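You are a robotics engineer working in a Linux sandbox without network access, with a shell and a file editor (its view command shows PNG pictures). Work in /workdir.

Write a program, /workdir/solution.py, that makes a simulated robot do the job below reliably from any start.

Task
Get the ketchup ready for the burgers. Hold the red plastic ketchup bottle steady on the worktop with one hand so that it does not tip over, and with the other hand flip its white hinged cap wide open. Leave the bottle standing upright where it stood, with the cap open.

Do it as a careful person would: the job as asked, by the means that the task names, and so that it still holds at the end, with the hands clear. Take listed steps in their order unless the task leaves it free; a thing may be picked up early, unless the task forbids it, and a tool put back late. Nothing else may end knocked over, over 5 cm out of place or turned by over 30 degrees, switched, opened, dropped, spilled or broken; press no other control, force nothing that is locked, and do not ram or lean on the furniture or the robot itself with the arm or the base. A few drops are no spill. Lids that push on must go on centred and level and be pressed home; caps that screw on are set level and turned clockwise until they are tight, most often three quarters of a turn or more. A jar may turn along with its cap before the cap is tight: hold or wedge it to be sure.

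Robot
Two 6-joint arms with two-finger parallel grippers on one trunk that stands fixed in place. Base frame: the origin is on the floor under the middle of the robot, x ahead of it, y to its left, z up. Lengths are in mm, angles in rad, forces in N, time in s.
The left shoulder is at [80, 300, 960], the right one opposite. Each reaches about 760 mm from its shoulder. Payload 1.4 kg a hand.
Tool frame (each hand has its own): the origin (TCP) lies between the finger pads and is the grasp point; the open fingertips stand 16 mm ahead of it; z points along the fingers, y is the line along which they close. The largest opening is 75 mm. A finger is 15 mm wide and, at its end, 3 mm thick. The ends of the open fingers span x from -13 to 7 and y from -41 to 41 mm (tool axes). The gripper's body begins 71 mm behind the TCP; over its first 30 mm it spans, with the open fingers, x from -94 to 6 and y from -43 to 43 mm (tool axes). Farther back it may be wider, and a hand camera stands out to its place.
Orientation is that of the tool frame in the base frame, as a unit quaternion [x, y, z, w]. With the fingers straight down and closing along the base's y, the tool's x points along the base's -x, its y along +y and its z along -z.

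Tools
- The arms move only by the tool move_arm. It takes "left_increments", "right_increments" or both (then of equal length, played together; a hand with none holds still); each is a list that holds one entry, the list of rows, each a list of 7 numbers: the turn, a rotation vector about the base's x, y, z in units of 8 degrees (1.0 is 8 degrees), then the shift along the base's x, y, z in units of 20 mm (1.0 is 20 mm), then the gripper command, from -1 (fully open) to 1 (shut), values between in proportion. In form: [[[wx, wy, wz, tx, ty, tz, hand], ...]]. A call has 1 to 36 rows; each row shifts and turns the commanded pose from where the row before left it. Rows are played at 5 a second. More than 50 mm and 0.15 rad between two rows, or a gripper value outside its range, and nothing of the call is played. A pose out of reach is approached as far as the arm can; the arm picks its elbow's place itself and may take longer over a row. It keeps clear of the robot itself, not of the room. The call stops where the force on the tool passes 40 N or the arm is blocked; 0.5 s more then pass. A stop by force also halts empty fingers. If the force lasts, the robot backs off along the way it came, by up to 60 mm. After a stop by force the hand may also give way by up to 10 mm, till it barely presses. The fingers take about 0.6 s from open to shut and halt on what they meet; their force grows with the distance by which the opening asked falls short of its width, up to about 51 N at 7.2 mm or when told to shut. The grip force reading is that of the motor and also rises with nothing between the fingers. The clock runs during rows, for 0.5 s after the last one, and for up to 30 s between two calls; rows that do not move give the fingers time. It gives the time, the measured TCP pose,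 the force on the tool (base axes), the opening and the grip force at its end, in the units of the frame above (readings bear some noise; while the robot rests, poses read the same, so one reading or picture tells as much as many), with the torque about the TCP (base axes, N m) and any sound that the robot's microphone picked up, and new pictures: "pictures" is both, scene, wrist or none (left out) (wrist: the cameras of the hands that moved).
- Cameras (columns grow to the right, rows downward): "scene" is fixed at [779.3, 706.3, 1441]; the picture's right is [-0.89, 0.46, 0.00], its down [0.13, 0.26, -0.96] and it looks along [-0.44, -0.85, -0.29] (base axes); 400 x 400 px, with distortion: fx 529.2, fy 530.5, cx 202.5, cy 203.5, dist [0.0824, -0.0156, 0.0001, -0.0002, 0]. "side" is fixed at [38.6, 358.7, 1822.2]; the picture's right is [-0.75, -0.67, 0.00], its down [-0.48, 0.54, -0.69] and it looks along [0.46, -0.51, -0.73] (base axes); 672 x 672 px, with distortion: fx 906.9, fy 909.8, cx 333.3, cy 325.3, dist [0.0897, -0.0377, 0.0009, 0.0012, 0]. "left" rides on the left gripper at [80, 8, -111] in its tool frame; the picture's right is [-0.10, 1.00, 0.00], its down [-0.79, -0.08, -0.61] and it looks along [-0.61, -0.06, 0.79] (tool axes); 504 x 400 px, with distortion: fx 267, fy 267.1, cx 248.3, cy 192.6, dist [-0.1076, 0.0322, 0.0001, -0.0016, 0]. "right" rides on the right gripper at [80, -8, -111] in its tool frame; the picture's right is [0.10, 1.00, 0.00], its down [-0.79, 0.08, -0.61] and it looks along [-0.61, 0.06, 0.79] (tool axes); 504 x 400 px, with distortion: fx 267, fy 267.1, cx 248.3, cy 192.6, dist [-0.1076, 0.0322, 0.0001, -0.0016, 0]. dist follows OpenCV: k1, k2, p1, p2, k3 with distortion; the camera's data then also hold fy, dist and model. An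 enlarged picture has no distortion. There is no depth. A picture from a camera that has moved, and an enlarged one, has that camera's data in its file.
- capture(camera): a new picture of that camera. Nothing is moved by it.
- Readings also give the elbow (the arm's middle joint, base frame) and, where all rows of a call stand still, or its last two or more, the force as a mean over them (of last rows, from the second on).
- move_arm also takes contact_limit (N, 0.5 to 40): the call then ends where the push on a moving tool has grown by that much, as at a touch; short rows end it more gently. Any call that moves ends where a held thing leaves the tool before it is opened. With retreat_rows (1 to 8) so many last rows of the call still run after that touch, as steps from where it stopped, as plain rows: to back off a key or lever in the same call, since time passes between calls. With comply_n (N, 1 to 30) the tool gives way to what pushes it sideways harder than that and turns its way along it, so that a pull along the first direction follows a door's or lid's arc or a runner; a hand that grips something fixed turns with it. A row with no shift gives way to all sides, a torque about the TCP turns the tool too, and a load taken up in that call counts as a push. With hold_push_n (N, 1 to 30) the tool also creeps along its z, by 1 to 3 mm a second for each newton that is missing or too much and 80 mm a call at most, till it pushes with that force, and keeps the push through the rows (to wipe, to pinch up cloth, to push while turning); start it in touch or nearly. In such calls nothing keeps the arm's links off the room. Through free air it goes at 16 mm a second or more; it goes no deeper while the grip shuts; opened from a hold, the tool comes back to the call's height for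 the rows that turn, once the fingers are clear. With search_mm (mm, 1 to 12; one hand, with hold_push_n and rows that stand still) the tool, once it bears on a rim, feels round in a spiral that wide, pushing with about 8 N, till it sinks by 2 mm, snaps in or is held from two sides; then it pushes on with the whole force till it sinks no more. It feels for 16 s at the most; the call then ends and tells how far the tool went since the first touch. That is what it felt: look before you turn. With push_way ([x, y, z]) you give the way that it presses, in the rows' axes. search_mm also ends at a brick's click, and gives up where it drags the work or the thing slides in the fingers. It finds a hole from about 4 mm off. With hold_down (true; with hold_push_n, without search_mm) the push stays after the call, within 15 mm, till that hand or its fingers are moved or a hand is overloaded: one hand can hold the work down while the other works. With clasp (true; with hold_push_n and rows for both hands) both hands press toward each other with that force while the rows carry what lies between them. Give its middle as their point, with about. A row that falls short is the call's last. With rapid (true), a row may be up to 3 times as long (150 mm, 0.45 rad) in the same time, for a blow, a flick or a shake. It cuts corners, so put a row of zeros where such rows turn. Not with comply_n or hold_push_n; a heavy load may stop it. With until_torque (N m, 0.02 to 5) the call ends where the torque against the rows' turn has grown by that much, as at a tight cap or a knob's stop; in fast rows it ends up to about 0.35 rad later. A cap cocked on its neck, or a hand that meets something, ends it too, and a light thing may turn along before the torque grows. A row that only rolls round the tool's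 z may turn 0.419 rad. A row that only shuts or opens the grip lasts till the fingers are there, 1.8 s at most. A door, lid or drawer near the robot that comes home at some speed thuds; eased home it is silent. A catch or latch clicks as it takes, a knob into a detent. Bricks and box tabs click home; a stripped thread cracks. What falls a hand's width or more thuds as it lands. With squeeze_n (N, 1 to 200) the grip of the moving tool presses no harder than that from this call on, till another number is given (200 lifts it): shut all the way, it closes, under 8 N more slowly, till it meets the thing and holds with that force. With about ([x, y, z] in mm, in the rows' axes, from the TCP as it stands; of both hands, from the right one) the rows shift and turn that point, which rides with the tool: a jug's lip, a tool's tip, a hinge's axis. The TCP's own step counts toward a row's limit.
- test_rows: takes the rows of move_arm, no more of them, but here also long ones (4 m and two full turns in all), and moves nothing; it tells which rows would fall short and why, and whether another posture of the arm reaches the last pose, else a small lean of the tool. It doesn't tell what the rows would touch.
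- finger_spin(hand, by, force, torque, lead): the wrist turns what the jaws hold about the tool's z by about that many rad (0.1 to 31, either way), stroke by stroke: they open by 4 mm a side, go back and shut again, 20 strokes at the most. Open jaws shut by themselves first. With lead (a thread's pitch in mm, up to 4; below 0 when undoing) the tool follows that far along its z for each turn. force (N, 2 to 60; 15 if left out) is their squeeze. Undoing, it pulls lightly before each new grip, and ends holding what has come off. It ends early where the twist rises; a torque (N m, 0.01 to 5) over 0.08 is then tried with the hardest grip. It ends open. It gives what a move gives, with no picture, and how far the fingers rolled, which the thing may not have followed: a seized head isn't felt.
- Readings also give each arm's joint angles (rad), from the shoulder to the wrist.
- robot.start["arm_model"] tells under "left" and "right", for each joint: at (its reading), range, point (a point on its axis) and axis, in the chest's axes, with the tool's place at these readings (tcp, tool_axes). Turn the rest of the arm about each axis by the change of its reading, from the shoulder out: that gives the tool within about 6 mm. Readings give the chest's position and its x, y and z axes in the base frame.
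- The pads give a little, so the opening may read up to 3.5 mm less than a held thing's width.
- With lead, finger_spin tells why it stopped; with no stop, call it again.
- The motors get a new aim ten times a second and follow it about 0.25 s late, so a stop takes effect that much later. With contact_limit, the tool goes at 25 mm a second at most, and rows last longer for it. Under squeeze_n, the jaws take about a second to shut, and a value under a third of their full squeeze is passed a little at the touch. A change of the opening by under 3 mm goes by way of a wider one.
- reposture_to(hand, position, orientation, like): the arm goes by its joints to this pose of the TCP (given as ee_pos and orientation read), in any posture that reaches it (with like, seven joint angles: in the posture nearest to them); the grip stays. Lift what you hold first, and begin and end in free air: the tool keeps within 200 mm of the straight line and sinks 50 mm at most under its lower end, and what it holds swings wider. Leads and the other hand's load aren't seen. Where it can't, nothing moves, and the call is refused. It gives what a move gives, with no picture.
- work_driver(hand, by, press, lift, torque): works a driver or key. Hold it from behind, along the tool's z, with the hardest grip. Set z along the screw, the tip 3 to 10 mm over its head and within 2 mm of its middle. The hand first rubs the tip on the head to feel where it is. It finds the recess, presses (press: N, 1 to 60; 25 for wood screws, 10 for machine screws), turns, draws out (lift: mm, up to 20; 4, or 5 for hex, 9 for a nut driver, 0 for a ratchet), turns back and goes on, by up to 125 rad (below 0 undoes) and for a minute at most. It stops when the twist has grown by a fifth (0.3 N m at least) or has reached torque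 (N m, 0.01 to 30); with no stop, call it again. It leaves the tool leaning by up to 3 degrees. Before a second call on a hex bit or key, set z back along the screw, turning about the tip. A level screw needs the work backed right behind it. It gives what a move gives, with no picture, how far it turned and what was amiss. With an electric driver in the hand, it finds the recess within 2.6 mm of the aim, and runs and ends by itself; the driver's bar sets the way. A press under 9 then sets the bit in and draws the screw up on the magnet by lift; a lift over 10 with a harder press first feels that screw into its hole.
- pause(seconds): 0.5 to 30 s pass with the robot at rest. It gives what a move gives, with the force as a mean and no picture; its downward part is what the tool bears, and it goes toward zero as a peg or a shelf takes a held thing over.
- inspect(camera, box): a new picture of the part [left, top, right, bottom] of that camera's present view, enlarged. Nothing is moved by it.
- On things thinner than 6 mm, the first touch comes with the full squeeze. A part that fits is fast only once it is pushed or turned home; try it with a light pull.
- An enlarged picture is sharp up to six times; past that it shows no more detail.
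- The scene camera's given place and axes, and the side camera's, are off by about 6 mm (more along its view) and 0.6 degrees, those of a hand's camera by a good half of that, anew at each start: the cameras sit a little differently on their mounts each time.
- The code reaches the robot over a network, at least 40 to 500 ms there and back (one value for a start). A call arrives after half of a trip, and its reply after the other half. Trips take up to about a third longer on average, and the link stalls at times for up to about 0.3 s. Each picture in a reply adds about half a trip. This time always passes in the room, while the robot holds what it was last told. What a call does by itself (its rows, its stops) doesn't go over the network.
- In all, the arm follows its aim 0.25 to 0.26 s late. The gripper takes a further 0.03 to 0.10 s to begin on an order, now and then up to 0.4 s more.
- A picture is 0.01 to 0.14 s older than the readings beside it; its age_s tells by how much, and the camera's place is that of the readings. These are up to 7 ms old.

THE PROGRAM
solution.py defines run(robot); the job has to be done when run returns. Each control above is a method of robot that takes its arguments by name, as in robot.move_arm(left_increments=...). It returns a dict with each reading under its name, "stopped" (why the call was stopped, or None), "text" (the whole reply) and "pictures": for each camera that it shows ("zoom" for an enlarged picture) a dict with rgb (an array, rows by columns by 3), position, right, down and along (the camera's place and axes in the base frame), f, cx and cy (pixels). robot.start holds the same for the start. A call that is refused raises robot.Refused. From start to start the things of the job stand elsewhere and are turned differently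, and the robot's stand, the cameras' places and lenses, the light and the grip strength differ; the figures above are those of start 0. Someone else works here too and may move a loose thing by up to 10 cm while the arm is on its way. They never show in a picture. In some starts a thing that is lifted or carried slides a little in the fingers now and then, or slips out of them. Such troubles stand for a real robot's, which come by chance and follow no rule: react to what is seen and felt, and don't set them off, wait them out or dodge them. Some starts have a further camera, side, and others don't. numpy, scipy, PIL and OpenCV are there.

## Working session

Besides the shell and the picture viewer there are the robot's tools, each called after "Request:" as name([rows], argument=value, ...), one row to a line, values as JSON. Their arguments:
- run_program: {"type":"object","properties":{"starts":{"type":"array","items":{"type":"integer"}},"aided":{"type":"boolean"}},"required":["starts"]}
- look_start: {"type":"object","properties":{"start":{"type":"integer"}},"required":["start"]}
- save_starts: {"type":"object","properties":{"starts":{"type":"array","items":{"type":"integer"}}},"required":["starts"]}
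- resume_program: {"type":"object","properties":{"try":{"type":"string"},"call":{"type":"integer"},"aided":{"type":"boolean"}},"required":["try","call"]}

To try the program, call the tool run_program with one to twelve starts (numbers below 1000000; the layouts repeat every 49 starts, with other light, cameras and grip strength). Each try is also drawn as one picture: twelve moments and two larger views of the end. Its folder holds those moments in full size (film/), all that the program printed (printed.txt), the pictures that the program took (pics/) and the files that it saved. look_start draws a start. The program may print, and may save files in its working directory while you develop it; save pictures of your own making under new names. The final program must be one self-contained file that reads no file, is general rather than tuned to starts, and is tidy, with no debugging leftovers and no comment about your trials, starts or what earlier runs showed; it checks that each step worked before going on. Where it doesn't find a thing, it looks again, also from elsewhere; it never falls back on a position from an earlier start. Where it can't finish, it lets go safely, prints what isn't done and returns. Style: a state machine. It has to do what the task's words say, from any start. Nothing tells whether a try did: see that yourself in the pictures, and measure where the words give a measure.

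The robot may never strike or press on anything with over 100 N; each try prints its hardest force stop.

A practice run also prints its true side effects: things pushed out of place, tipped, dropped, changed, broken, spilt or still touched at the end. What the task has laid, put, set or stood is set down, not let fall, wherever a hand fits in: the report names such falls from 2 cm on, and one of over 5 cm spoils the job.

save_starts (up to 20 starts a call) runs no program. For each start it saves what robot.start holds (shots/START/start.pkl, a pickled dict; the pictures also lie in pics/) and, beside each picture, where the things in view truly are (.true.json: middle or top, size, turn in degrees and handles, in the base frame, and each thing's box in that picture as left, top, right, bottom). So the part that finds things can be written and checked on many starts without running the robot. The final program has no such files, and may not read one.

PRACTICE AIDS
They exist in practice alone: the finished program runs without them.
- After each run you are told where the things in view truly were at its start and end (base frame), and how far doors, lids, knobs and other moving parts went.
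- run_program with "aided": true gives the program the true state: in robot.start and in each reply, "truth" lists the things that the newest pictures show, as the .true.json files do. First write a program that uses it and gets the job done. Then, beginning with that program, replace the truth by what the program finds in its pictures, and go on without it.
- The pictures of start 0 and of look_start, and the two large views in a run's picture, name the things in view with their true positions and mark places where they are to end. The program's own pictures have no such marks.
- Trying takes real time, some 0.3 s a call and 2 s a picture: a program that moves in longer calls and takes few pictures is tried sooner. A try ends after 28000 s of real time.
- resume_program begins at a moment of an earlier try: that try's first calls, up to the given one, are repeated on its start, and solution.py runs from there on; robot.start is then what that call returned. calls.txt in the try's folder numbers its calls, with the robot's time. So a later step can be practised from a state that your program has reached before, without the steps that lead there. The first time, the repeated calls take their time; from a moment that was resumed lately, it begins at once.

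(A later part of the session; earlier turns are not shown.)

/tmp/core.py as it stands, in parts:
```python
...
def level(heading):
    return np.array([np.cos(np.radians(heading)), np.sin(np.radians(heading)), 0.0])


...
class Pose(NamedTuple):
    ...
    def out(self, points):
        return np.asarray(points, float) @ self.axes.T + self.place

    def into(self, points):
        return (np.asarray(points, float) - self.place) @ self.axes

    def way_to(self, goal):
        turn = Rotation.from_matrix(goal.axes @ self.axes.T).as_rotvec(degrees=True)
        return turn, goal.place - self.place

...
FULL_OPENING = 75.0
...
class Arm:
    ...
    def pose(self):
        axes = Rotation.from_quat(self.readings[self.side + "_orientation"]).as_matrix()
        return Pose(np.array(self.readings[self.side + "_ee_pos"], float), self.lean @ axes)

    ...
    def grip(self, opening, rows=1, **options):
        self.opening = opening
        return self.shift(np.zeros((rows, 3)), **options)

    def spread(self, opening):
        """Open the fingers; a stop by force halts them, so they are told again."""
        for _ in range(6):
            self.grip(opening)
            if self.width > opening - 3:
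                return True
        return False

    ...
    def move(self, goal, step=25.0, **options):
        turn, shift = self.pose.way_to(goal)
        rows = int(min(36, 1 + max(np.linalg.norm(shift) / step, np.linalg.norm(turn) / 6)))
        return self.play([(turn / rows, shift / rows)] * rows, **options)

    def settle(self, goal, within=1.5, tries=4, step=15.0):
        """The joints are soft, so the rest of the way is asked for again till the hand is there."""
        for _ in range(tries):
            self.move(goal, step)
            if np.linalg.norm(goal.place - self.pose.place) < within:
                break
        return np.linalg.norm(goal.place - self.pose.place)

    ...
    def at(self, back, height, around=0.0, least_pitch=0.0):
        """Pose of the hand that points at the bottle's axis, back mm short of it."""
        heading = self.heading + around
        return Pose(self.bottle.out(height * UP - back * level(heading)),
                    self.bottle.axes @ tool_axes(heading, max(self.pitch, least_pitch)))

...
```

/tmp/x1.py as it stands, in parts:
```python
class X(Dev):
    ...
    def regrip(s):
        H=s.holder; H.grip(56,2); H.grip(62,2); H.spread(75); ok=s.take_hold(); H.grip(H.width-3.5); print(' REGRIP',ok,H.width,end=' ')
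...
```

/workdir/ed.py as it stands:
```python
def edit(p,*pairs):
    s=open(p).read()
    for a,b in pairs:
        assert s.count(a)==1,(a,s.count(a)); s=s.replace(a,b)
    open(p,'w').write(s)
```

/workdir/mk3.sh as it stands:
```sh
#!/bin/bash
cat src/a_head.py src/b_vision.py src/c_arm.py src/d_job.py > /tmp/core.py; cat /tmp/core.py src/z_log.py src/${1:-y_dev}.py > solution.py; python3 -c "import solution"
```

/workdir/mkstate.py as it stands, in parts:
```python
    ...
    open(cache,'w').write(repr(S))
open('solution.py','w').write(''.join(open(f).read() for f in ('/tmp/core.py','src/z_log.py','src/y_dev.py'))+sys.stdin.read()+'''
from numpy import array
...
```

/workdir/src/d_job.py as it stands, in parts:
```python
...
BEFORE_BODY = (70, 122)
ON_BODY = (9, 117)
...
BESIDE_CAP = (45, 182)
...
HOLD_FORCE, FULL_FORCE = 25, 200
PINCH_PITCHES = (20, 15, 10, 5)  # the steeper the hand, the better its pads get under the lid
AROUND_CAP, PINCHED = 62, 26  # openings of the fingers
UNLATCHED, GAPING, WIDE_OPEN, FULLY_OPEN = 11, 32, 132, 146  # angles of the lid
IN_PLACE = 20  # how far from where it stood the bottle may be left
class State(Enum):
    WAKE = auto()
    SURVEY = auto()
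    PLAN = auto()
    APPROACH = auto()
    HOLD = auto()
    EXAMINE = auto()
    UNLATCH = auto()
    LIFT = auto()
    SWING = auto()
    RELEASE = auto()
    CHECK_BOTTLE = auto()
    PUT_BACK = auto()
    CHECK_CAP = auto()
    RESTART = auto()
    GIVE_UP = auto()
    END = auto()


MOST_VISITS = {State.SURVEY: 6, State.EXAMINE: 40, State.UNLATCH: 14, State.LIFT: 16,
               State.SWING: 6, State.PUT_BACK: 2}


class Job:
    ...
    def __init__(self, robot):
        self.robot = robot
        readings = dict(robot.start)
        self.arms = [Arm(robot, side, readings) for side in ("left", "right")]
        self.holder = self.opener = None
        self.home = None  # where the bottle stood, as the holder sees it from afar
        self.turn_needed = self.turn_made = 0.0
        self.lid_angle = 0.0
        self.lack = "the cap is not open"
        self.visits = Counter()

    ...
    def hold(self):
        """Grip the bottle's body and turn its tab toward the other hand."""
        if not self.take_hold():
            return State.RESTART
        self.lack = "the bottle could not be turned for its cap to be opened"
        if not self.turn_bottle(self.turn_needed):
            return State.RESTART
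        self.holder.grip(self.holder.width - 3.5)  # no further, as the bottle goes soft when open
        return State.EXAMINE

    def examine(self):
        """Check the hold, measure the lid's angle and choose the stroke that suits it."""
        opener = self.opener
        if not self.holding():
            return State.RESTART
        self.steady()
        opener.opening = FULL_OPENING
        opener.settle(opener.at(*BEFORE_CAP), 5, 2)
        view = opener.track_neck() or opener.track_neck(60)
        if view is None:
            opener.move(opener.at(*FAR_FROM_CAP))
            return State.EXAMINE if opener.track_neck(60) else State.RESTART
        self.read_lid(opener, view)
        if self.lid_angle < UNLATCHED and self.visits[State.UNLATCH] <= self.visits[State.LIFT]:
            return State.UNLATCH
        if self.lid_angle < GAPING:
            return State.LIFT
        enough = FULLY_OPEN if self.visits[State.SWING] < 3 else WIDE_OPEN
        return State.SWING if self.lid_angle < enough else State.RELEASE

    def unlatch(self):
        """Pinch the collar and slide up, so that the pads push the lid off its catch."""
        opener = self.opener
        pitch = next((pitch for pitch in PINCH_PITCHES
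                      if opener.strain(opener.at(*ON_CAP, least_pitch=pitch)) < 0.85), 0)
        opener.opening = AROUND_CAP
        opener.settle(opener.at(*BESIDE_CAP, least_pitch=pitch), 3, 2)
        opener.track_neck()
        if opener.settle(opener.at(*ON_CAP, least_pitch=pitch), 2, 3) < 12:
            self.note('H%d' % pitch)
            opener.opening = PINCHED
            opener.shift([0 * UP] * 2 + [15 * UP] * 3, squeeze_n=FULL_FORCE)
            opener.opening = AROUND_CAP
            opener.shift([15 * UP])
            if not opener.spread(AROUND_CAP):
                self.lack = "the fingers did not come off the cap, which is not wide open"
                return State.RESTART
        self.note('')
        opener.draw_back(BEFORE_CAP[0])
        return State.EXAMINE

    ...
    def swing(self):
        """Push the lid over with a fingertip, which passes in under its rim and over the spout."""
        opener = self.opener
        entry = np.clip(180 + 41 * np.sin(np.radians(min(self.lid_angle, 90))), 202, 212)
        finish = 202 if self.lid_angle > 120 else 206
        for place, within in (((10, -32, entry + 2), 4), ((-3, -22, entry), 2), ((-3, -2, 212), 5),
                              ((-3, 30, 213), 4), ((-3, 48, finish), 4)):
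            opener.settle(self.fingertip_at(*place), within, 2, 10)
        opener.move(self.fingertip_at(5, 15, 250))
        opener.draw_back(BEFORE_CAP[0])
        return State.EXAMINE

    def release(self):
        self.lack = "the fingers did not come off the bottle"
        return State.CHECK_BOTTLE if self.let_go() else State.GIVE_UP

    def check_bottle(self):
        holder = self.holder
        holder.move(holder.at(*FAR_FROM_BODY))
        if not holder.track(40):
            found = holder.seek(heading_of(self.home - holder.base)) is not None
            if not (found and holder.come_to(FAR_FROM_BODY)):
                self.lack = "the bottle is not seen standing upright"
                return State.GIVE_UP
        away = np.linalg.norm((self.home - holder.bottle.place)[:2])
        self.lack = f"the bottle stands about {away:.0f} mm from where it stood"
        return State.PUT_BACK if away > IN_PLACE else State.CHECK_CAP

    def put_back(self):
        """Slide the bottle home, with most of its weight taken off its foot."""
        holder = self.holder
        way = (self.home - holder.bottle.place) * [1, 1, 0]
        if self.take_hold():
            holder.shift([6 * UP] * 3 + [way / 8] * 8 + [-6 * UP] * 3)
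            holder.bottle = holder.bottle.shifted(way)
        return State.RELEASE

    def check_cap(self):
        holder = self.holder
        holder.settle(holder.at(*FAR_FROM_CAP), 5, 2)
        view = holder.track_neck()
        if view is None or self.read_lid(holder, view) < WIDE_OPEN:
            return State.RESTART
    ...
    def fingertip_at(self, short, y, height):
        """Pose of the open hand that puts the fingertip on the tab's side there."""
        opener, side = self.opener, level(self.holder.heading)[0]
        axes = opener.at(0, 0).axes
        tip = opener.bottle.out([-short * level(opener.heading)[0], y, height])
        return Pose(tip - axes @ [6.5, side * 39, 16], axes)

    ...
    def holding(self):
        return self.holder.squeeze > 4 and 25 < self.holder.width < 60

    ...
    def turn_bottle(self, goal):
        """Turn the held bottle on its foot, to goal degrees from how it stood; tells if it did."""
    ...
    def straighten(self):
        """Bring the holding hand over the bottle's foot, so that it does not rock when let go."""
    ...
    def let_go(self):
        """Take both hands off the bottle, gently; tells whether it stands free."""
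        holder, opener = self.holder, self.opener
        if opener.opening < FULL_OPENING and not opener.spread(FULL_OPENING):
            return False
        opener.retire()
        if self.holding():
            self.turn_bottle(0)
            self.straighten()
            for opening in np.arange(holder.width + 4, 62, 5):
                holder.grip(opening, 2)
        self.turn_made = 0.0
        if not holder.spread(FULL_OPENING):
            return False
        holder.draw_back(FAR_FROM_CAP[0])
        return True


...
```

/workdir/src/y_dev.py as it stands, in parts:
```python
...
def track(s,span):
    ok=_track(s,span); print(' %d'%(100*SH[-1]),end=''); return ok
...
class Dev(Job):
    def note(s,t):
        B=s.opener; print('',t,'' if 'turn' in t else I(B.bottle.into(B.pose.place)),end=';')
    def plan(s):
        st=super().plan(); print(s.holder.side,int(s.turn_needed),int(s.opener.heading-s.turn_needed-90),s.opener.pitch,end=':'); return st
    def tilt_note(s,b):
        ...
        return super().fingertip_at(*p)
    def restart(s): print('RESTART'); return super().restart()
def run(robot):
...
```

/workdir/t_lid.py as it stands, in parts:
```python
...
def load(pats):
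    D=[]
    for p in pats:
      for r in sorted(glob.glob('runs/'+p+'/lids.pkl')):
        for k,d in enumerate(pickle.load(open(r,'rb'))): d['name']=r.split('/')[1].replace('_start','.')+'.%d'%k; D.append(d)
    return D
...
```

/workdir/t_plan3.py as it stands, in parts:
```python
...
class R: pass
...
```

```bash
cd /workdir && cp -r src dev/src_v2 && python3 - <<'E'
from ed import edit
edit('src/d_job.py',
("""    SWING = auto()
    RELEASE""","""    SWING = auto()
    REGRIP = auto()
    RELEASE"""),
("""MOST_VISITS = {State.SURVEY: 6, State.EXAMINE: 40, State.UNLATCH: 14, State.LIFT: 16,
               State.SWING: 6, State.PUT_BACK: 2}
""","""MOST_VISITS = {State.SURVEY: 6, State.EXAMINE: 60, State.UNLATCH: 18, State.LIFT: 22,
               State.SWING: 8, State.PUT_BACK: 2}
"""),
("""        self.lid_angle = 0.0
""","""        self.lid_angle = 0.0
        self.pinches = 0  # since the bottle was last gripped
"""),
("""        self.holder.grip(self.holder.width - 3.5)  # no further, as the bottle goes soft when open
        return State.EXAMINE
""","""        self.lock_grip()
        return State.EXAMINE
"""),
("""            return State.UNLATCH
""","""            return State.UNLATCH if self.pinches < 3 else State.REGRIP
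"""),
("""        opener.opening = AROUND_CAP
        opener.settle(opener.at(*BESIDE_CAP""","""        self.pinches += 1
        opener.opening = AROUND_CAP
        opener.settle(opener.at(*BESIDE_CAP"""),
("""        for place, within in (((10, -32, entry + 2), 4), ((-3, -22, entry), 2), ((-3, -2, 212), 5),
                              ((-3, 30, 213), 4), ((-3, 48, finish), 4)):
            opener.settle(self.fingertip_at(*place), within, 2, 10)
""","""        opener.settle(self.fingertip_at(10, -38, entry), 4, 2)
        opener.settle(self.fingertip_at(-3, -34, entry), 3, 3)
        for y in range(-27, 48, 7):  # in short steps, as the height strays on long ones
            height = np.interp(y, (-22, -2, 30, 48), (entry, 212, 213, finish))
            opener.move(self.fingertip_at(-3, y, height))
            self.note('s')
        opener.settle(self.fingertip_at(-3, 48, finish), 4, 3)
"""),
("""    def release(self):
""","""    def regrip(self):
        \"\"\"Let the bottle spring back into shape and grip it anew.\"\"\"
        if not (self.open_holder() and self.close_holder()):
            return State.RESTART
        self.lock_grip()
        return State.EXAMINE

    def release(self):
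"""),
("""        holder = self.holder
        for place, span in ((BEFORE_BODY, 20), (ON_BODY, 9)):
            holder.settle(holder.at(*place), span / 5, 3)
            if not holder.track(span):
                return False
        holder.settle(holder.at(*ON_BODY))
        holder.grip(0, squeeze_n=HOLD_FORCE)
        return self.holding()
""","""        holder = self.holder
        holder.settle(holder.at(*BEFORE_BODY), 4, 3)
        return holder.track(20) and self.close_holder()

    def close_holder(self):
        holder = self.holder
        holder.settle(holder.at(*ON_BODY), 2, 3)
        if not holder.track(9) or holder.settle(holder.at(*ON_BODY)) > 20:
            return False
        holder.grip(0, squeeze_n=HOLD_FORCE)
        self.pinches = 0
        return self.holding()

    def lock_grip(self):
        \"\"\"Keep the fingers from closing any further, as the bottle goes soft once it is open.\"\"\"
        self.holder.grip(self.holder.width - 3.5)

    def open_holder(self):
        holder = self.holder
        if self.holding():
            self.straighten()
            for opening in EASED:
                holder.grip(opening, 2)
        return holder.spread(FULL_OPENING)
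"""),
("""            self.turn_bottle(0)
            self.straighten()
            for opening in np.arange(holder.width + 4, 62, 5):
                holder.grip(opening, 2)
        self.turn_made = 0.0
        if not holder.spread(FULL_OPENING):
""","""            self.turn_bottle(0)
        self.turn_made = 0.0
        if not self.open_holder():
"""),
("""AROUND_CAP, PINCHED = 62, 26  # openings of the fingers
""","""AROUND_CAP, PINCHED = 62, 26  # openings of the fingers at the cap
EASED = (56, 62)  # openings by which the holder lets go, clear of the wall that springs back
"""),
)
edit('src/y_dev.py',
("""        B=s.opener; print('',t,""","""        B=s.opener
        if t=='s': return print('%d '%(B.bottle.into(B.pose.out([6.5,level(s.holder.heading)[0]*39,16]))[2]-200),end='')
        print('',t,"""),
("""    def restart(s)""","""    def regrip(s): print('REGRIP',end=''); return super().regrip()
    def restart(s)"""))
E
./mk3.sh y_dev; python3 -c "print([(n,n%49) for n in (4031,4020,4080,4129,4073,4122,4075,4124,4062,4111)])"
```

```text
[(4031, 13), (4020, 2), (4080, 13), (4129, 13), (4073, 6), (4122, 6), (4075, 8), (4124, 8), (4062, 44), (4111, 44)]
```

Request:
run_program(starts=[4031,4020,4080,4129,4073,4122,4075,4124,4062,4111], aided=true)

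```text
start 4031: the program ran to its end; ended at 557 s after 528 calls; force stops 3, the hardest at 40 N; side effects: none; picture: runs/067_start4031/film.png
truly, at the start (base frame, mm): tomato ketchup bottle middle [586.0, -27.0, 1008.0], turned 14.0 degrees; tomato ketchup bottle flip lid middle [586.0, -27.0, 1110.0], turned to -0.0 degrees (shut 0.0, open 150.0); kitchen roll middle [578.0, -417.0, 1025.0], turned -60.0 degrees; dish brush middle [550.0, -625.0, 930.0], turned -78.0 degrees; bun top middle [831.0, 282.0, 931.0]; serving platter middle [832.0, 225.0, 920.0], turned -90.0 degrees
truly, at the end (base frame, mm): tomato ketchup bottle middle [572.0, -24.0, 1010.0]; tomato ketchup bottle flip lid middle [564.0, 15.0, 1113.0], turned to 150.0 degrees (shut 0.0, open 150.0); kitchen roll middle [578.0, -417.0, 1025.0], turned -60.0 degrees
truly, parts that move: tomato ketchup bottle flip lid turns from 0 (shut) to 150 (open) degrees: -0 at the start, -0 to 150 on the way, 150 at the end
right 70 110 10: 97 96 83 90 83 50 turn 64/70 ;
LID -0/0 fit 76 [-13,-7,118] 20N  H10 [2,0,171];  [1,6,201];
LID 0/0 fit 70 [1,12,114] 17N  up [-5,32,234];
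LID 0/0 fit 73 [-3,8,115] 17N  H10 [3,0,178];  [0,-1,214];
LID 0/0 fit 79 [-2,7,115] 17N  up [-15,41,242];
LID 0/0 fit 75 [-5,5,115] 17N  H10 [2,0,175];  [1,2,216];
LID 0/0 fit 87 [-3,6,116] 17N  up [-10,37,229];
LID 0/0 fit 78 [-7,3,116] 18N REGRIP tilt [-3,-3]/ [3,-5] 53; tilt [-5,-2]/ [1,-4] 50; tilt [-6,0]/ [-2,-3] 48; 31
LID 0/0 fit 94 [-8,2,119] 21N  H10 [3,2,182];  [1,5,214];
LID 0/0 fit 97 [-8,1,119] 20N  up [-9,28,211];
LID 0/0 fit 97 [-8,2,119] 20N  H10 [2,0,178];  [-1,0,226];
LID 0/0 fit 98 [-9,0,119] 21N  up [-9,37,242];
LID 0/0 fit 98 [-9,1,119] 22N  H10 [3,0,175];  [-1,-1,216];
LID 0/0 fit 100 [-9,0,119] 21N  up [-11,36,248];
LID 0/0 fit 100 [-9,1,119] 21N REGRIP tilt [1,-1]/ [3,-4] 55; tilt [0,0]/ [3,-2] 57; tilt [-1,2]/ [2,-1] 59; 35
LID 0/0 fit 86 [-7,1,117] 20N  H15 [3,-1,172];  [-1,3,226];
LID 0/0 fit 98 [-8,-1,117] 20N  up [-5,23,208];
LID 0/3 fit 98 [-8,0,117] 21N  H15 [2,-1,177];  [-4,-3,204];
LID 0/0 fit 100 [-8,-2,117] 21N  up [-8,25,208];
LID 0/0 fit 98 [-8,-1,116] 21N  H15 [3,1,179];  [-4,2,214];
LID 0/0 fit 98 [-8,-2,117] 21N  up [-11,28,210];
LID 0/3 fit 98 [-8,-1,117] 21N REGRIP tilt [1,0]/ [4,-3] 52; tilt [0,1]/ [-1,1] 42; 29
LID 1/3 fit 94 [-9,-1,116] 19N  H15 [3,0,175]; F!   [-7,-7,202];
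LID 0/0 fit 95 [-9,-1,117] 19N  up [-9,24,210];
LID 0/3 fit 93 [-9,0,116] 19N  H15 [2,1,179]; F!   [-2,-9,202];
LID 0/0 fit 94 [-9,-2,116] 18N  up [-6,25,207];
LID 0/0 fit 91 [-9,0,116] 18N  H15 [2,2,177]; F!   [5,-4,197];
LID 14/15 fit 95 [-9,-1,117] 18N  up [-5,23,211];
LID 0/0 fit 98 [-9,0,116] 18N REGRIP tilt [1,0]/ [4,-3] 55; tilt [0,1]/ [4,-1] 55; tilt [-2,2]/ [2,0] 54; 33
LID 50/51 fit 98 [-8,0,117] 20N 12 11 13 13 11 11 11 13 12 10 10 tip [-4,49,214] [-8,0,117]
LID 150/147 fit 100 [-8,0,117] 20N  turn -64/-64 ; tilt [3,-3]/ [2,-3] 33; tilt [2,-2]/ [1,-3] 39; tilt [3,-2]/ [1,-3] 32; 77 away [-22,17,0] [-26,18,2]; 78 37 tilt [2,0]/ [0,-1] 42; 78 away [-11,5,-1] [-14,3,2];
LID 150/150 fit 96 [-88,5,182] 0N Done: the bottle stands in place, its cap about 150 degrees open.

start 4020: the program ran to its end; ended at 99 s after 104 calls; force stops 0; side effects: none; picture: runs/067_start4020/film.png
truly, at the start (base frame, mm): tomato ketchup bottle middle [491.0, 28.0, 1008.0], turned -16.0 degrees; tomato ketchup bottle flip lid middle [491.0, 28.0, 1110.0], turned to -0.0 degrees (shut 0.0, open 150.0); kitchen roll middle [478.0, -417.0, 1025.0], turned -60.0 degrees; dish brush middle [450.0, -625.0, 930.0], turned -78.0 degrees; bun top middle [731.0, 282.0, 931.0]; serving platter middle [732.0, 225.0, 920.0], turned -90.0 degrees; tongs middle [668.0, 566.0, 925.0], turned 92.0 degrees; bun top middle [731.0, 169.0, 931.0]
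truly, at the end (base frame, mm): tomato ketchup bottle middle [500.0, 34.0, 1010.0]; tomato ketchup bottle flip lid middle [510.0, 72.0, 1113.0], turned to 150.0 degrees (shut 0.0, open 150.0); kitchen roll middle [478.0, -417.0, 1025.0], turned -60.0 degrees
truly, parts that move: tomato ketchup bottle flip lid turns from 0 (shut) to 150 (open) degrees: -0 at the start, -0 to 150 on the way, 150 at the end
left -55 60 0: 88 87 99 89 71 53 turn -57/-55 ;
LID -0/3 fit 52 [-7,-9,116] 22N  H20 [4,0,178];  [-7,4,229];
LID 22/21 fit 85 [-7,-7,118] 21N  up [29,15,230];
LID 45/45 fit 95 [-9,0,116] 16N 7 11 9 13 12 10 12 11 13 12 12 tip [-2,51,217] [-9,1,117]
LID 150/150 fit 98 [-9,1,117] 16N  turn 58/57 ; tilt [0,0]/ [1,0] 54; 84 away [13,5,-2] [9,6,2];
LID 150/150 fit 100 [-92,-1,180] 0N Done: the bottle stands in place, its cap about 150 degrees open.

start 4080: the program ran to its end; ended at 134 s after 97 calls; force stops 1, the hardest at 40 N; side effects: none; picture: runs/067_start4080/film.png
truly, at the start (base frame, mm): tomato ketchup bottle middle [586.0, -27.0, 1008.0], turned 14.0 degrees; tomato ketchup bottle flip lid middle [586.0, -27.0, 1110.0], turned to -0.0 degrees (shut 0.0, open 150.0); kitchen roll middle [578.0, -417.0, 1025.0], turned -60.0 degrees; dish brush middle [550.0, -625.0, 930.0], turned -78.0 degrees; bun top middle [831.0, 282.0, 931.0]; serving platter middle [832.0, 225.0, 920.0], turned -90.0 degrees
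truly, at the end (base frame, mm): tomato ketchup bottle middle [578.0, -25.0, 1010.0]; tomato ketchup bottle flip lid middle [568.0, 13.0, 1113.0], turned to 150.0 degrees (shut 0.0, open 150.0); kitchen roll middle [578.0, -417.0, 1025.0], turned -60.0 degrees
truly, parts that move: tomato ketchup bottle flip lid turns from 0 (shut) to 150 (open) degrees: -0 at the start, -0 to 150 on the way, 150 at the end
right 70 110 0: 100 97 84 93 80 56 turn 64/70 ;
LID -0/0 fit 84 [-13,-6,118] 21N  H10 [4,2,181]; F!   [13,21,177];
LID 96/96 fit 78 [-7,3,116] 17N -6 18 8 12 12 12 12 13 15 10 10 tip [-4,49,212] [-9,2,116]
LID 150/150 fit 82 [-9,2,116] 17N  turn -62/-64 ; tilt [3,-2]/ [4,-1] 48; tilt [2,-2]/ [3,-1] 53; tilt [2,-1]/ [2,-1] 53; 82 away [-6,4,-1] [-8,2,2];
LID 150/150 fit 86 [-86,4,182] 0N Done: the bottle stands in place, its cap about 150 degrees open.

start 4129: the program ran to its end; ended at 120 s after 114 calls; force stops 1, the hardest at 40 N; side effects: none; picture: runs/067_start4129/film.png
truly, at the start (base frame, mm): tomato ketchup bottle middle [586.0, -27.0, 1008.0], turned 14.0 degrees; tomato ketchup bottle flip lid middle [586.0, -27.0, 1110.0], turned to -0.0 degrees (shut 0.0, open 150.0); kitchen roll middle [578.0, -417.0, 1025.0], turned -60.0 degrees; dish brush middle [550.0, -625.0, 930.0], turned -78.0 degrees; bun top middle [831.0, 282.0, 931.0]; serving platter middle [832.0, 225.0, 920.0], turned -90.0 degrees
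truly, at the end (base frame, mm): tomato ketchup bottle middle [592.0, -32.0, 1010.0]; tomato ketchup bottle flip lid middle [582.0, 6.0, 1113.0], turned to 150.0 degrees (shut 0.0, open 150.0); kitchen roll middle [578.0, -417.0, 1025.0], turned -60.0 degrees
truly, parts that move: tomato ketchup bottle flip lid turns from 0 (shut) to 150 (open) degrees: -0 at the start, -0 to 150 on the way, 150 at the end
right 70 110 10: 97 100 90 82 81 51 turn 63/70 ;
LID -0/0 fit 75 [-13,-7,120] 22N  H10 [3,1,178]; F!   [22,5,181];
LID 44/48 fit 67 [-6,2,119] 17N 7 10 15 19 7 11 10 10 15 9 8 tip [-2,48,205] [-10,1,118]
LID 29/36 fit 68 [-10,1,118] 17N 3 5 -7 12 20 12 9 12 12 11 11 tip [-4,48,213] [-10,2,119]
LID 150/147 fit 66 [-10,2,119] 17N  turn -64/-63 ; tilt [-4,-1]/ [-1,0] 53; 86 away [7,-5,-3] [6,-5,2];
LID 150/150 fit 92 [-94,2,184] 0N Done: the bottle stands in place, its cap about 150 degrees open.

start 4073: the program ran to its end; ended at 92 s after 87 calls; force stops 0; side effects: none; picture: runs/067_start4073/film.png
truly, at the start (base frame, mm): tomato ketchup bottle middle [516.0, 191.0, 1008.0], turned 144.0 degrees; tomato ketchup bottle flip lid middle [516.0, 191.0, 1110.0], turned to -0.0 degrees (shut 0.0, open 150.0); kitchen roll middle [478.0, -367.0, 1025.0], turned -60.0 degrees; dish brush middle [450.0, -575.0, 930.0], turned -78.0 degrees; serving platter middle [732.0, 275.0, 920.0], turned -90.0 degrees; bun top middle [731.0, 332.0, 931.0]; bun top middle [731.0, 219.0, 931.0]
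truly, at the end (base frame, mm): tomato ketchup bottle middle [511.0, 191.0, 1010.0]; tomato ketchup bottle flip lid middle [485.0, 161.0, 1113.0], turned to 150.0 degrees (shut 0.0, open 150.0); kitchen roll middle [478.0, -367.0, 1025.0], turned -60.0 degrees
truly, parts that move: tomato ketchup bottle flip lid turns from 0 (shut) to 150 (open) degrees: -0 at the start, -0 to 150 on the way, 150 at the end
left -40 -110 0: 57 97 99 93 75 59 turn -37/-40 ;
LID 0/0 fit 95 [10,-3,117] 20N  H5 [-3,1,178];  [-1,7,201];
LID 45/51 fit 82 [8,1,116] 18N -5 16 12 13 18 10 10 11 13 10 9 tip [3,49,212] [8,1,116]
LID 150/153 fit 95 [8,1,116] 19N  turn 36/37 ; tilt [0,0]/ [0,0] 42; 75 away [-3,-2,0] [-5,0,2];
LID 150/150 fit 84 [94,0,181] 0N Done: the bottle stands in place, its cap about 150 degrees open.

start 4122: the program ran to its end; ended at 109 s after 116 calls; force stops 0; side effects: none; picture: runs/067_start4122/film.png
truly, at the start (base frame, mm): tomato ketchup bottle middle [516.0, 191.0, 1008.0], turned 144.0 degrees; tomato ketchup bottle flip lid middle [516.0, 191.0, 1110.0], turned to -0.0 degrees (shut 0.0, open 150.0); kitchen roll middle [478.0, -367.0, 1025.0], turned -60.0 degrees; serving platter middle [732.0, 275.0, 920.0], turned -90.0 degrees; bun top middle [731.0, 332.0, 931.0]; bun top middle [731.0, 219.0, 931.0]
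truly, at the end (base frame, mm): tomato ketchup bottle middle [513.0, 193.0, 1010.0]; tomato ketchup bottle flip lid middle [488.0, 162.0, 1113.0], turned to 150.0 degrees (shut 0.0, open 150.0); kitchen roll middle [478.0, -367.0, 1025.0], turned -60.0 degrees
truly, parts that move: tomato ketchup bottle flip lid turns from 0 (shut) to 150 (open) degrees: -0 at the start, -0 to 150 on the way, 150 at the end
left -40 -110 0: 57 99 85 81 68 28 turn -37/-40 ;
LID 0/3 fit 97 [10,-2,117] 20N   [-3,2,167];
LID -0/6 fit 94 [9,-4,116] 20N  up [5,29,237];
LID -0/3 fit 81 [10,-1,117] 20N  H5 [-4,3,171];  [-2,8,188];
LID 65/60 fit 64 [7,5,116] 18N 5 12 14 11 11 13 12 12 13 10 11 tip [3,49,214] [7,4,116]
LID 150/150 fit 63 [8,1,116] 19N  turn 36/37 ; tilt [0,0]/ [-2,0] 37; 65 away [0,0,0] [-3,2,2];
LID 150/150 fit 52 [95,-1,188] 0N Done: the bottle stands in place, its cap about 150 degrees open.

start 4075: the program ran to its end; ended at 108 s after 94 calls; force stops 0; side effects: none; picture: runs/067_start4075/film.png
truly, at the start (base frame, mm): tomato ketchup bottle middle [527.0, 145.0, 1008.0], turned 120.0 degrees; tomato ketchup bottle flip lid middle [527.0, 145.0, 1110.0], turned to -0.0 degrees (shut 0.0, open 150.0); kitchen roll middle [478.0, -367.0, 1025.0], turned -60.0 degrees; dish brush middle [450.0, -575.0, 930.0], turned -78.0 degrees; serving platter middle [732.0, 275.0, 920.0], turned -90.0 degrees; bun top middle [731.0, 332.0, 931.0]; bun top middle [731.0, 219.0, 931.0]
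truly, at the end (base frame, mm): tomato ketchup bottle middle [525.0, 132.0, 1010.0]; tomato ketchup bottle flip lid middle [489.0, 115.0, 1113.0], turned to 150.0 degrees (shut 0.0, open 150.0); kitchen roll middle [478.0, -367.0, 1025.0], turned -60.0 degrees
truly, parts that move: tomato ketchup bottle flip lid turns from 0 (shut) to 150 (open) degrees: -0 at the start, -0 to 150 on the way, 150 at the end
left -15 -110 10: 84 94 92 95 80 49 turn -12/-15 ;
LID 0/0 fit 78 [9,-1,117] 22N  H10 [-2,1,180];  [-4,1,192];
LID 46/45 fit 64 [11,0,116] 17N -9 1 19 19 5 10 10 13 13 11 14 tip [4,48,216] [10,1,117]
LID 150/147 fit 63 [10,1,117] 16N  turn 10/12 ; tilt [1,-1]/ [3,-2] 47; tilt [0,-1]/ [2,-2] 46; tilt [0,-2]/ [2,-2] 47; 84 away [0,-18,0] [-2,-13,2];
LID 150/147 fit 86 [91,-5,182] 0N Done: the bottle stands in place, its cap about 147 degrees open.

start 4124: the program ran to its end; ended at 96 s after 103 calls; force stops 0; side effects: none; picture: runs/067_start4124/film.png
truly, at the start (base frame, mm): tomato ketchup bottle middle [527.0, 145.0, 1008.0], turned 120.0 degrees; tomato ketchup bottle flip lid middle [527.0, 145.0, 1110.0], turned to -0.0 degrees (shut 0.0, open 150.0); kitchen roll middle [478.0, -367.0, 1025.0], turned -60.0 degrees; dish brush middle [450.0, -575.0, 930.0], turned -78.0 degrees; serving platter middle [732.0, 275.0, 920.0], turned -90.0 degrees; bun top middle [731.0, 332.0, 931.0]; bun top middle [731.0, 219.0, 931.0]
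truly, at the end (base frame, mm): tomato ketchup bottle middle [528.0, 135.0, 1010.0]; tomato ketchup bottle flip lid middle [492.0, 118.0, 1113.0], turned to 150.0 degrees (shut 0.0, open 150.0); kitchen roll middle [478.0, -367.0, 1025.0], turned -60.0 degrees
truly, parts that move: tomato ketchup bottle flip lid turns from 0 (shut) to 150 (open) degrees: -0 at the start, -0 to 150 on the way, 150 at the end
left -15 -110 0: 96 100 94 94 82 50 turn -11/-15 ;
LID -0/0 fit 93 [10,-2,117] 22N  H10 [-3,1,180];  [-3,2,196];
LID 28/30 fit 58 [9,1,116] 18N  up [2,30,234];
LID 39/42 fit 64 [8,3,116] 18N -11 11 10 15 13 13 15 1 13 10 8 tip [2,48,210] [8,4,116]
LID 150/150 fit 71 [8,5,117] 18N  turn 10/11 ; tilt [2,-1]/ [3,0] 46; tilt [1,0]/ [3,0] 46; tilt [1,-1]/ [1,0] 45; 79 away [4,-15,-1] [1,-10,2];
LID 150/150 fit 86 [95,-6,181] 0N Done: the bottle stands in place, its cap about 150 degrees open.

start 4062: the program ran to its end; ended at 88 s after 85 calls; force stops 0; side effects: none; picture: runs/067_start4062/film.png
truly, at the start (base frame, mm): tomato ketchup bottle middle [504.0, -130.0, 1008.0], turned 76.0 degrees; tomato ketchup bottle flip lid middle [504.0, -130.0, 1110.0], turned to -0.0 degrees (shut 0.0, open 150.0); kitchen roll middle [528.0, -467.0, 1025.0], turned -60.0 degrees
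truly, at the end (base frame, mm): tomato ketchup bottle middle [502.0, -129.0, 1010.0]; tomato ketchup bottle flip lid middle [465.0, -118.0, 1113.0], turned to 150.0 degrees (shut 0.0, open 150.0); bun top middle [781.0, 119.0, 931.0]; serving platter middle [782.0, 175.0, 920.0], turned -90.0 degrees; kitchen roll middle [528.0, -467.0, 1025.0], turned -60.0 degrees; bun top middle [781.0, 232.0, 931.0]
truly, parts that move: tomato ketchup bottle flip lid turns from 0 (shut) to 150 (open) degrees: -0 at the start, -0 to 150 on the way, 150 at the end
left 0 -110 20: 95 96 85 79 48 49
LID 0/0 fit 96 [9,-1,116] 21N  H20 [-2,1,179];  [0,7,248];
LID 44/45 fit 67 [11,1,116] 17N 0 11 8 14 13 15 10 14 11 9 12 tip [6,49,215] [11,2,116]
LID 150/150 fit 89 [11,2,116] 16N  tilt [1,0]/ [0,1] 47; 71 away [-1,-1,0] [-2,1,2];
LID 150/150 fit 92 [93,-3,173] 0N Done: the bottle stands in place, its cap about 150 degrees open.

start 4111: the program ran to its end; ended at 99 s after 85 calls; force stops 0; side effects: none; picture: runs/067_start4111/film.png
truly, at the start (base frame, mm): tomato ketchup bottle middle [504.0, -130.0, 1008.0], turned 76.0 degrees; tomato ketchup bottle flip lid middle [504.0, -130.0, 1110.0], turned to -0.0 degrees (shut 0.0, open 150.0); kitchen roll middle [528.0, -467.0, 1025.0], turned -60.0 degrees
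truly, at the end (base frame, mm): tomato ketchup bottle middle [503.0, -129.0, 1010.0]; tomato ketchup bottle flip lid middle [465.0, -119.0, 1113.0], turned to 150.0 degrees (shut 0.0, open 150.0); kitchen roll middle [528.0, -467.0, 1025.0], turned -60.0 degrees
truly, parts that move: tomato ketchup bottle flip lid turns from 0 (shut) to 150 (open) degrees: -0 at the start, -0 to 150 on the way, 150 at the end
left 0 -110 20: 95 91 87 87 73 52
LID 0/0 fit 89 [8,-4,116] 21N  H20 [-1,-1,180];  [-4,0,233];
LID 57/57 fit 67 [8,1,115] 18N 10 6 13 13 10 12 12 12 14 11 12 tip [5,48,214] [8,1,115]
LID 150/150 fit 89 [8,1,115] 17N  tilt [0,1]/ [0,1] 54; 75 away [0,-1,0] [-1,1,2];
LID 150/150 fit 85 [88,0,183] 0N Done: the bottle stands in place, its cap about 150 degrees open.
```

```bash
cd /workdir && cat > t_lag.py <<'E'
import sys,pickle; sys.path.insert(0,'/tmp')
from core import *
np.set_printoptions(suppress=True,precision=1,linewidth=200)
L=pickle.load(open(f'runs/{sys.argv[1]}/out.pkl','rb')); side=sys.argv[2]
S=L[0][2]; M=S['arm_model'][side]
if len(sys.argv)>5: print(M); print([k for k in S])
def pose(r): return Pose(np.array(r[side+'_ee_pos'],float),Rotation.from_quat(r[side+'_orientation']).as_matrix())
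def jac(r):
    q=r[side+'_joint angles']; R=np.eye(3); t=np.zeros(3); A=[];P=[]
    for j,a in zip(M['joints'],q):
        ax=R@j['axis']; p=R@j['point']+t; A.append(ax); P.append(p)
        T=Rotation.from_rotvec(ax*(a-j['at'])).as_matrix(); R=T@R; t=T@(t-p)+p
    tcp=R@M['tcp']+t; A=np.array(A); P=np.array(P)
    return np.delete(np.c_[A,np.cross(A,tcp-P)*np.pi/180],2,0).T
if __name__=='__main__':
  cmd=pose(S); q0=np.delete(S[side+'_joint angles'],2)
  for i,(n,kw,r) in enumerate(L):
    if side+'_increments' not in kw: continue
    for row in kw[side+'_increments'][0]: cmd=Pose(cmd.place+20*np.array(row[3:6]),Rotation.from_rotvec(8*np.array(row[:3]),degrees=True).as_matrix()@cmd.axes)
    q=np.delete(r[side+'_joint angles'],2); e=np.r_[pose(r).way_to(cmd)]
    if int(sys.argv[3])<=i<=int(sys.argv[4]): print(i,len(kw[side+'_increments'][0]),'dq',np.degrees(q-q0),'lag',np.linalg.solve(jac(r),e),'e',e[3:],(r['stopped'] or '')[:20])
    q0=q
E
python3 t_lag.py 067_start4075 right 0 80 v
```

```text
{'at': [0.19059, 0.13526, 0.0, 2.0724, 0.94614, 1.57848, 0.19321], 'range': [[-2.58309, 3.01942], [-1.53589, 2.05949], [0.0, 0.0], [0.03491, 3.05433], [-1.53589, 1.53589], [0.03491, 3.10669], [-2.05949, 2.05949]], 'point': [[60.0, -300.0, -40.9], [79.6, -296.2, 0.0], [79.6, -296.2, 0.0], [114.6, -289.4, 261.6], [343.0, -245.4, 164.1], [380.9, -238.1, 89.7], [341.8, -245.9, 54.9]], 'axis': [[0.0, 0.0, 1.0], [-0.1894, 0.9819, 0.0], [0.0, 0.0, 0.0], [-0.1894, 0.9819, 0.0], [-0.1894, 0.9819, 0.0], [-0.9818, -0.1894, 0.0122], [-0.0105, -0.0098, -0.9999]], 'slides': [False, False, False, False, False, False, False], 'tcp': [296.4, -247.1, -75.7], 'tool_axes': [[-0.9999, 0.0027, 0.0105], [0.0026, 0.9999, -0.0099], [-0.0105, -0.0098, -0.9999]]}
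['stopped', 'text', 'clock', 'left_ee_pos', 'left_orientation', 'left_contact_force', 'left_wrist_torque', 'left_grip_width', 'left_grasp_force', 'left_joint angles', 'left_elbow', 'right_ee_pos', 'right_orientation', 'right_contact_force', 'right_wrist_torque', 'right_grip_width', 'right_grasp_force', 'right_joint angles', 'right_elbow', 'chest position', 'chest axes', 'truth', 'pictures', 'arm_model']Traceback (most recent call last):
  File "/workdir/t_lag.py", line 21, in <module>
    if int(sys.argv[3])<=i<=int(sys.argv[4]): print(i,len(kw[side+'_increments'][0]),'dq',np.degrees(q-q0),'lag',np.linalg.solve(jac(r),e),'e',e[3:],(r['stopped'] or '')[:20])
                                                                                                                                 ~~~^^^
  File "/workdir/t_lag.py", line 10, in jac
    for j,a in zip(M['joints'],q):
                   ~^^^^^^^^^^
KeyError: 'joints'
```

```bash
cd /workdir && python3 - <<'E'
from ed import edit
edit('t_lag.py',("for j,a in zip(M['joints'],q):","for j,a in zip([dict(axis=x,point=p,at=t) for x,p,t in zip(M['axis'],M['point'],M['at'])],q):"))
E
python3 t_lag.py 067_start4075 right 0 80
```

```text
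3 3 dq [ -0.6  -7.4 -18.   26.2   0.1  -0.6] lag [ 0.5 -1.   0.3  0.2 -0.   0.5] e [-2.8  1.8  2.8] 
4 10 dq [  3.2 -48.4  20.  -28.2   0.   -9.5] lag [ 0.2 -0.2  0.6 -0.8  0.4 -0.3] e [ 1.4 -0.3 -1.1] 
9 6 dq [29.5 -0.3  1.2 -1.  -0.7 -1.5] lag [ 0.5  0.5  0.  -0.6  0.3  0.1] e [ 1.4  2.9 -0.1] 
12 8 dq [-17.5  38.3  -9.7 -31.7 -36.1 -15.5] lag [-0.3  0.3 -0.2 -1.  -0.6 -0.1] e [3.3 1.  2.8] 
14 8 dq [ -2.6  48.2 -50.7  -6.3 -26.2  -0.2] lag [-0.3  0.8 -0.7  0.  -0.5  0.1] e [ 3.2 -1.3 -2.2] 
16 3 dq [ -0.1   2.1 -17.4  13.5   1.3   2.6] lag [ 0.   0.4 -0.5  0.8  0.4  0.3] e [ 0.6 -0.  -2.2] 
31 3 dq [ 2.7  0.8  1.9 -3.5  3.5  1.6] lag [ 0.2  0.8  0.5 -0.4  0.2  0.4] e [ 1.9  2.5 -9.9] 
32 1 dq [ 0.1  1.3  0.4 -1.  -0.1  0.1] lag [ 0.3  0.1  0.7 -0.5  0.2  0.3] e [-1.   2.7 -5.1] 
35 3 dq [  2.4  -0.4   9.  -10.4   2.1   1.2] lag [-0.1  1.4 -0.5 -0.2 -0.2  0.3] e [ 3.2  1.6 -9.6] 
36 1 dq [-0.2  1.4 -0.2 -0.4 -0.2  0.2] lag [-0.2  1.  -1.2  0.3 -0.3 -0. ] e [ 3.4 -0.  -2.6] 
39 3 dq [  2.9   8.5 -15.5   4.4   2.4   1.4] lag [ 0.1  1.2 -1.2  0.7  0.2  0.2] e [ 1.6  1.9 -6.6] 
40 1 dq [ 0.3  0.4 -0.6  0.6  0.6  0.1] lag [ 0.2  0.5  0.4 -0.2  0.3  0.5] e [-0.2  2.4 -8.1] 
41 1 dq [ 0.2 -0.3  0.6 -0.4  0.2  0.1] lag [ 0.1  0.3  1.1 -0.6  0.2  0.7] e [-0.2  1.2 -9.3] 
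42 5 dq [ -0.3  10.2 -23.   19.8   0.2   0.9] lag [  0.4  20.2 -47.1  20.8   0.   -0.3] e [ 2.3  6.1 40.1] 
43 1 dq [ 0.1 -1.2  0.6 -3.1  0.2 -0.6] lag [  0.3  42.7 -94.2  49.1  -0.2   0.2] e [-0.9  3.6 39.2] 
44 1 dq [ 0.   0.   0.  -0.1 -0.1  0. ] lag [  0.3  42.3 -93.2  48.5  -0.2   0.3] e [-0.6  3.5 38.8] 
45 5 dq [ -4.8 -18.7  35.3 -14.3  -4.5  -2.6] lag [ -0.3   1.  -10.4   7.5  -0.7  -0.5] e [ 0.9 -2.1 43.1] 
46 3 dq [-0.8  0.1 -8.7  4.3 -1.7 -1.1] lag [ -0.3   3.6 -13.    9.3  -0.4  -0.4] e [ 0.9 -2.  28.9] 
47 1 dq [ 0.1 -0.3  2.4 -0.5  0.4 -0.1] lag [ -0.3   3.  -11.4   8.4  -0.3  -0.1] e [ 1.8 -2.1 25.9] 
50 5 dq [  5.   15.3 -30.1   9.8   4.6   2.9] lag [   0.4   72.9 -150.4   79.8    0.7    0.7] e [3.5 6.4 5.1] 
51 2 dq [ 0.7  1.8  4.3 -0.5  1.2  0.9] lag [  0.4  26.2 -58.9  31.6   0.6   0.7] e [ 2.2  5.9 30.5] 
52 2 dq [ 1.3 -1.8 -3.7 -1.5  1.   0.7] lag [   0.5   73.2 -151.7   80.9    0.4    0.1] e [3.8 7.8 9. ] 
53 2 dq [ 0.1  2.8  1.   2.7  0.  -0.1] lag [   0.5   52.9 -113.7   59.9    0.6    0.1] e [ 2.9  7.3 31.7] 
54 2 dq [-0.3 -2.5 -1.4 -1.8 -0.1 -0.2] lag [   0.7   93.9 -194.3  102.2    0.5   -0. ] e [ 3.8 10.9 13. ] 
55 1 dq [ 0.6 -3.5 12.5 -4.3  0.2  0. ] lag [  0.6  12.1 -29.9  17.    0.6   0.4] e [ 1.5  8.3 30.3] 
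56 1 dq [ 0.  -5.2  8.  -4.2  0.5  0. ] lag [  0.7   6.3 -19.2  11.1   0.3   0.6] e [-1.1  7.9 37.6] 
57 1 dq [ 0.4 -3.4  3.6 -2.3  0.   0.5] lag [  0.6   4.7 -14.8   9.4   0.3   0.3] e [-1.7  5.9 28.6] 
58 1 dq [ 0.  -4.1  7.7 -4.3  0.6 -0.1] lag [  0.7   3.9 -12.4   9.5  -0.    0.4] e [-3.4  7.  21.3] 
59 1 dq [ 0.4 -1.2  3.5  0.  -0.1  0.2] lag [  0.7   3.  -11.7   9.1   0.    0.3] e [-3.4  6.  27.5] 
60 1 dq [ 0.2 -2.1  2.1  0.1  0.   0. ] lag [  0.6   2.3 -10.    7.2   0.1   0.4] e [-2.7  5.7 28.5] 
61 1 dq [ 0.1 -2.4  4.3 -2.2  0.   0. ] lag [ 0.7  1.6 -8.7  5.9  0.5  0.5] e [-2.2  6.5 29.8] 
62 1 dq [ 0.4 -2.4  3.7 -2.1  0.6  0.1] lag [ 0.7  1.4 -8.3  5.5  0.6  0.7] e [-1.5  6.5 29.5] 
63 1 dq [ 0.3 -1.8  3.3 -2.2  0.3  0.6] lag [ 0.6  1.3 -8.3  6.4  0.6  0.5] e [-1.5  5.6 29. ] 
64 1 dq [ 0.3 -1.9  3.  -0.8  0.1 -0.1] lag [ 0.5  1.2 -8.1  6.5  0.7  0.4] e [-0.4  4.8 28.2] 
65 1 dq [ 0.  -1.9  3.  -2.1  0.   0.1] lag [ 0.7  1.2 -7.6  7.1  0.9  0.4] e [-1.5  5.2 22.7] 
66 1 dq [ 0.6 -1.7  2.7 -1.8  0.8 -0.1] lag [ 0.4  1.6 -7.3  8.2  0.7  0.4] e [-0.7  3.4 13.9] 
67 1 dq [0. 0. 0. 0. 0. 0.] lag [ 0.2  2.2 -7.3  9.4  0.5  0.5] e [-0.   1.8  5.1] 
68 1 dq [-0.2  0.1 -0.2  0.4 -0.5 -0.1] lag [ 0.2  2.6 -7.  10.2  0.9  0.8] e [ 0.6  1.3 -3.7] 
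69 2 dq [ -1.9  12.7 -27.   22.5  -0.4  -0.1] lag [  0.1   5.2 -14.5   9.4  -0.3   0.1] e [ 3.2  3.6 24.2] 
70 3 dq [-3.6 -6.3 10.6 -1.8 -3.3 -2.3] lag [  0.1   2.6 -10.5   7.1  -0.2   0.1] e [ 1.4  2.4 29.9] 
71 4 dq [-3.8  7.6 -8.8 -4.4 -5.2 -1.9] lag [  0.1   5.5 -14.5   9.1  -0.2  -0.6] e [ 6.7  5.1 22.4] 
72 1 dq [ 0.   2.5 -3.2  0.9 -0.1 -0.9] lag [  0.2   5.1 -13.7   8.6   0.2   0.3] e [ 5.3  4.5 20.3] 
75 2 dq [-2.1 -2.2  5.3 -0.7 -1.6 -1.4] lag [  0.2   2.5 -10.8   7.4  -0.1   0.1] e [ 0.1  2.8 31. ] 
76 13 dq [ 14.8 -87.1  68.5  31.4  54.2  15. ] lag [ 2.1  3.2 -6.3  3.2  2.1  2. ] e [-0.1  4.3 21.8] 
```

```bash
cd /workdir && cat t_plan3.py
```

```text
from geo import *
from multiprocessing import Pool
class R: pass
def seg(a,b,n=12): return a+np.linspace(0,1,n)[:,None]*(b-a)
def parts(self,pose):
    wrist, ahead = pose.out(WRIST_IN_TOOL), pose.axes[:, 2]
    outward = unit((wrist - self.base) * [1, 1, 0])
    link = unit(dot(ahead, outward) * outward + ahead[2] * UP)
    span = wrist - WRIST_LINK * link - self.base - 20 * outward
    length = np.linalg.norm(span)
    cosine = (FOREARM ** 2 + length ** 2 - UPPER_ARM ** 2) / (2 * FOREARM * length)
    forearm = np.arctan2(span[2], dot(span, outward)) - np.arccos(np.clip(cosine, -1, 1))
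    bend = np.degrees(forearm - np.arctan2(link[2], dot(link, outward))) - 14
    aside = np.degrees(np.arccos(min(dot(link, ahead), 1)))
    return (length - 450) / 60, (abs(bend) - 50) / 35, (aside - 45) / 38
def one(no):
    T=things(no); b=Pose(np.r_[T['bottle']['centre'][:2],910.],turned('z',T['bottle']['yaw']))
    r=R(); r.start={}; j=Job(r); out=[]
    for pitch in (0,10,20):
        for a in j.arms: a.bottle=b
        ch=min([(arms, turn, aside, pitch) for arms in (j.arms, j.arms[::-1]) for aside in range(30, 111, 10) for turn in range(-15, min(aside + 31, 71), 5)],key=j.awkwardness); c=j.awkwardness(ch); A,B=j.holder,j.opener
        PA=[A.at(*FAR_FROM_BODY),A.at(*ON_BODY),A.at(*ON_BODY,j.turn_needed),A.at(*FAR_FROM_CAP)]; far=B.at(*FAR_FROM_CAP)
        B.bottle=b.spun(j.turn_needed); B.heading-=j.turn_needed
        PB=[far,B.at(*BEFORE_CAP),B.at(*ON_CAP),j.fingertip_at(-2,-22,172),j.fingertip_at(-3,44,207),B.at(*CLEAR_OF_CAP)]
        S=np.array([parts(B,p) for p in PB]); i,k=np.unravel_index(S.argmax(),S.shape); m=999
        if 'roll' in T:
            t_=T['roll']; O=Pose(np.array(t_['centre']),np.eye(3)); sz=np.array(t_['size'])/2
            def d(P): q=np.abs(O.into(P)); return np.hypot(np.maximum(np.hypot(q[:,0],q[:,1])-sz[0],0),np.maximum(q[:,2]-sz[2],0)).min()
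            m=min(min(d(p.out(cloud(75)[::7])),d(seg(p.out(WRIST_IN_TOOL),p.out(WRIST_IN_TOOL)+unit((a.base-p.out(WRIST_IN_TOOL))*[1,1,0])*150))-35) for a,P in ((A,PA),(B,PB)) for p in P)
        out.append((c,'%s%d,%d c%.2f %.2f/%.2f%s%d r%d'%(A.side[0],ch[1],ch[2],c,max(map(A.strain,PA)),S.max(),'LBA'[k],i,m)))
    return '%d %d: '%(no,wrap(b.yaw-90))+' | '.join(o[1] for o in out) if min(out)==out[0] else ''
with Pool() as p: print('\n'.join(x for x in p.map(one,range(49)) if x))
```

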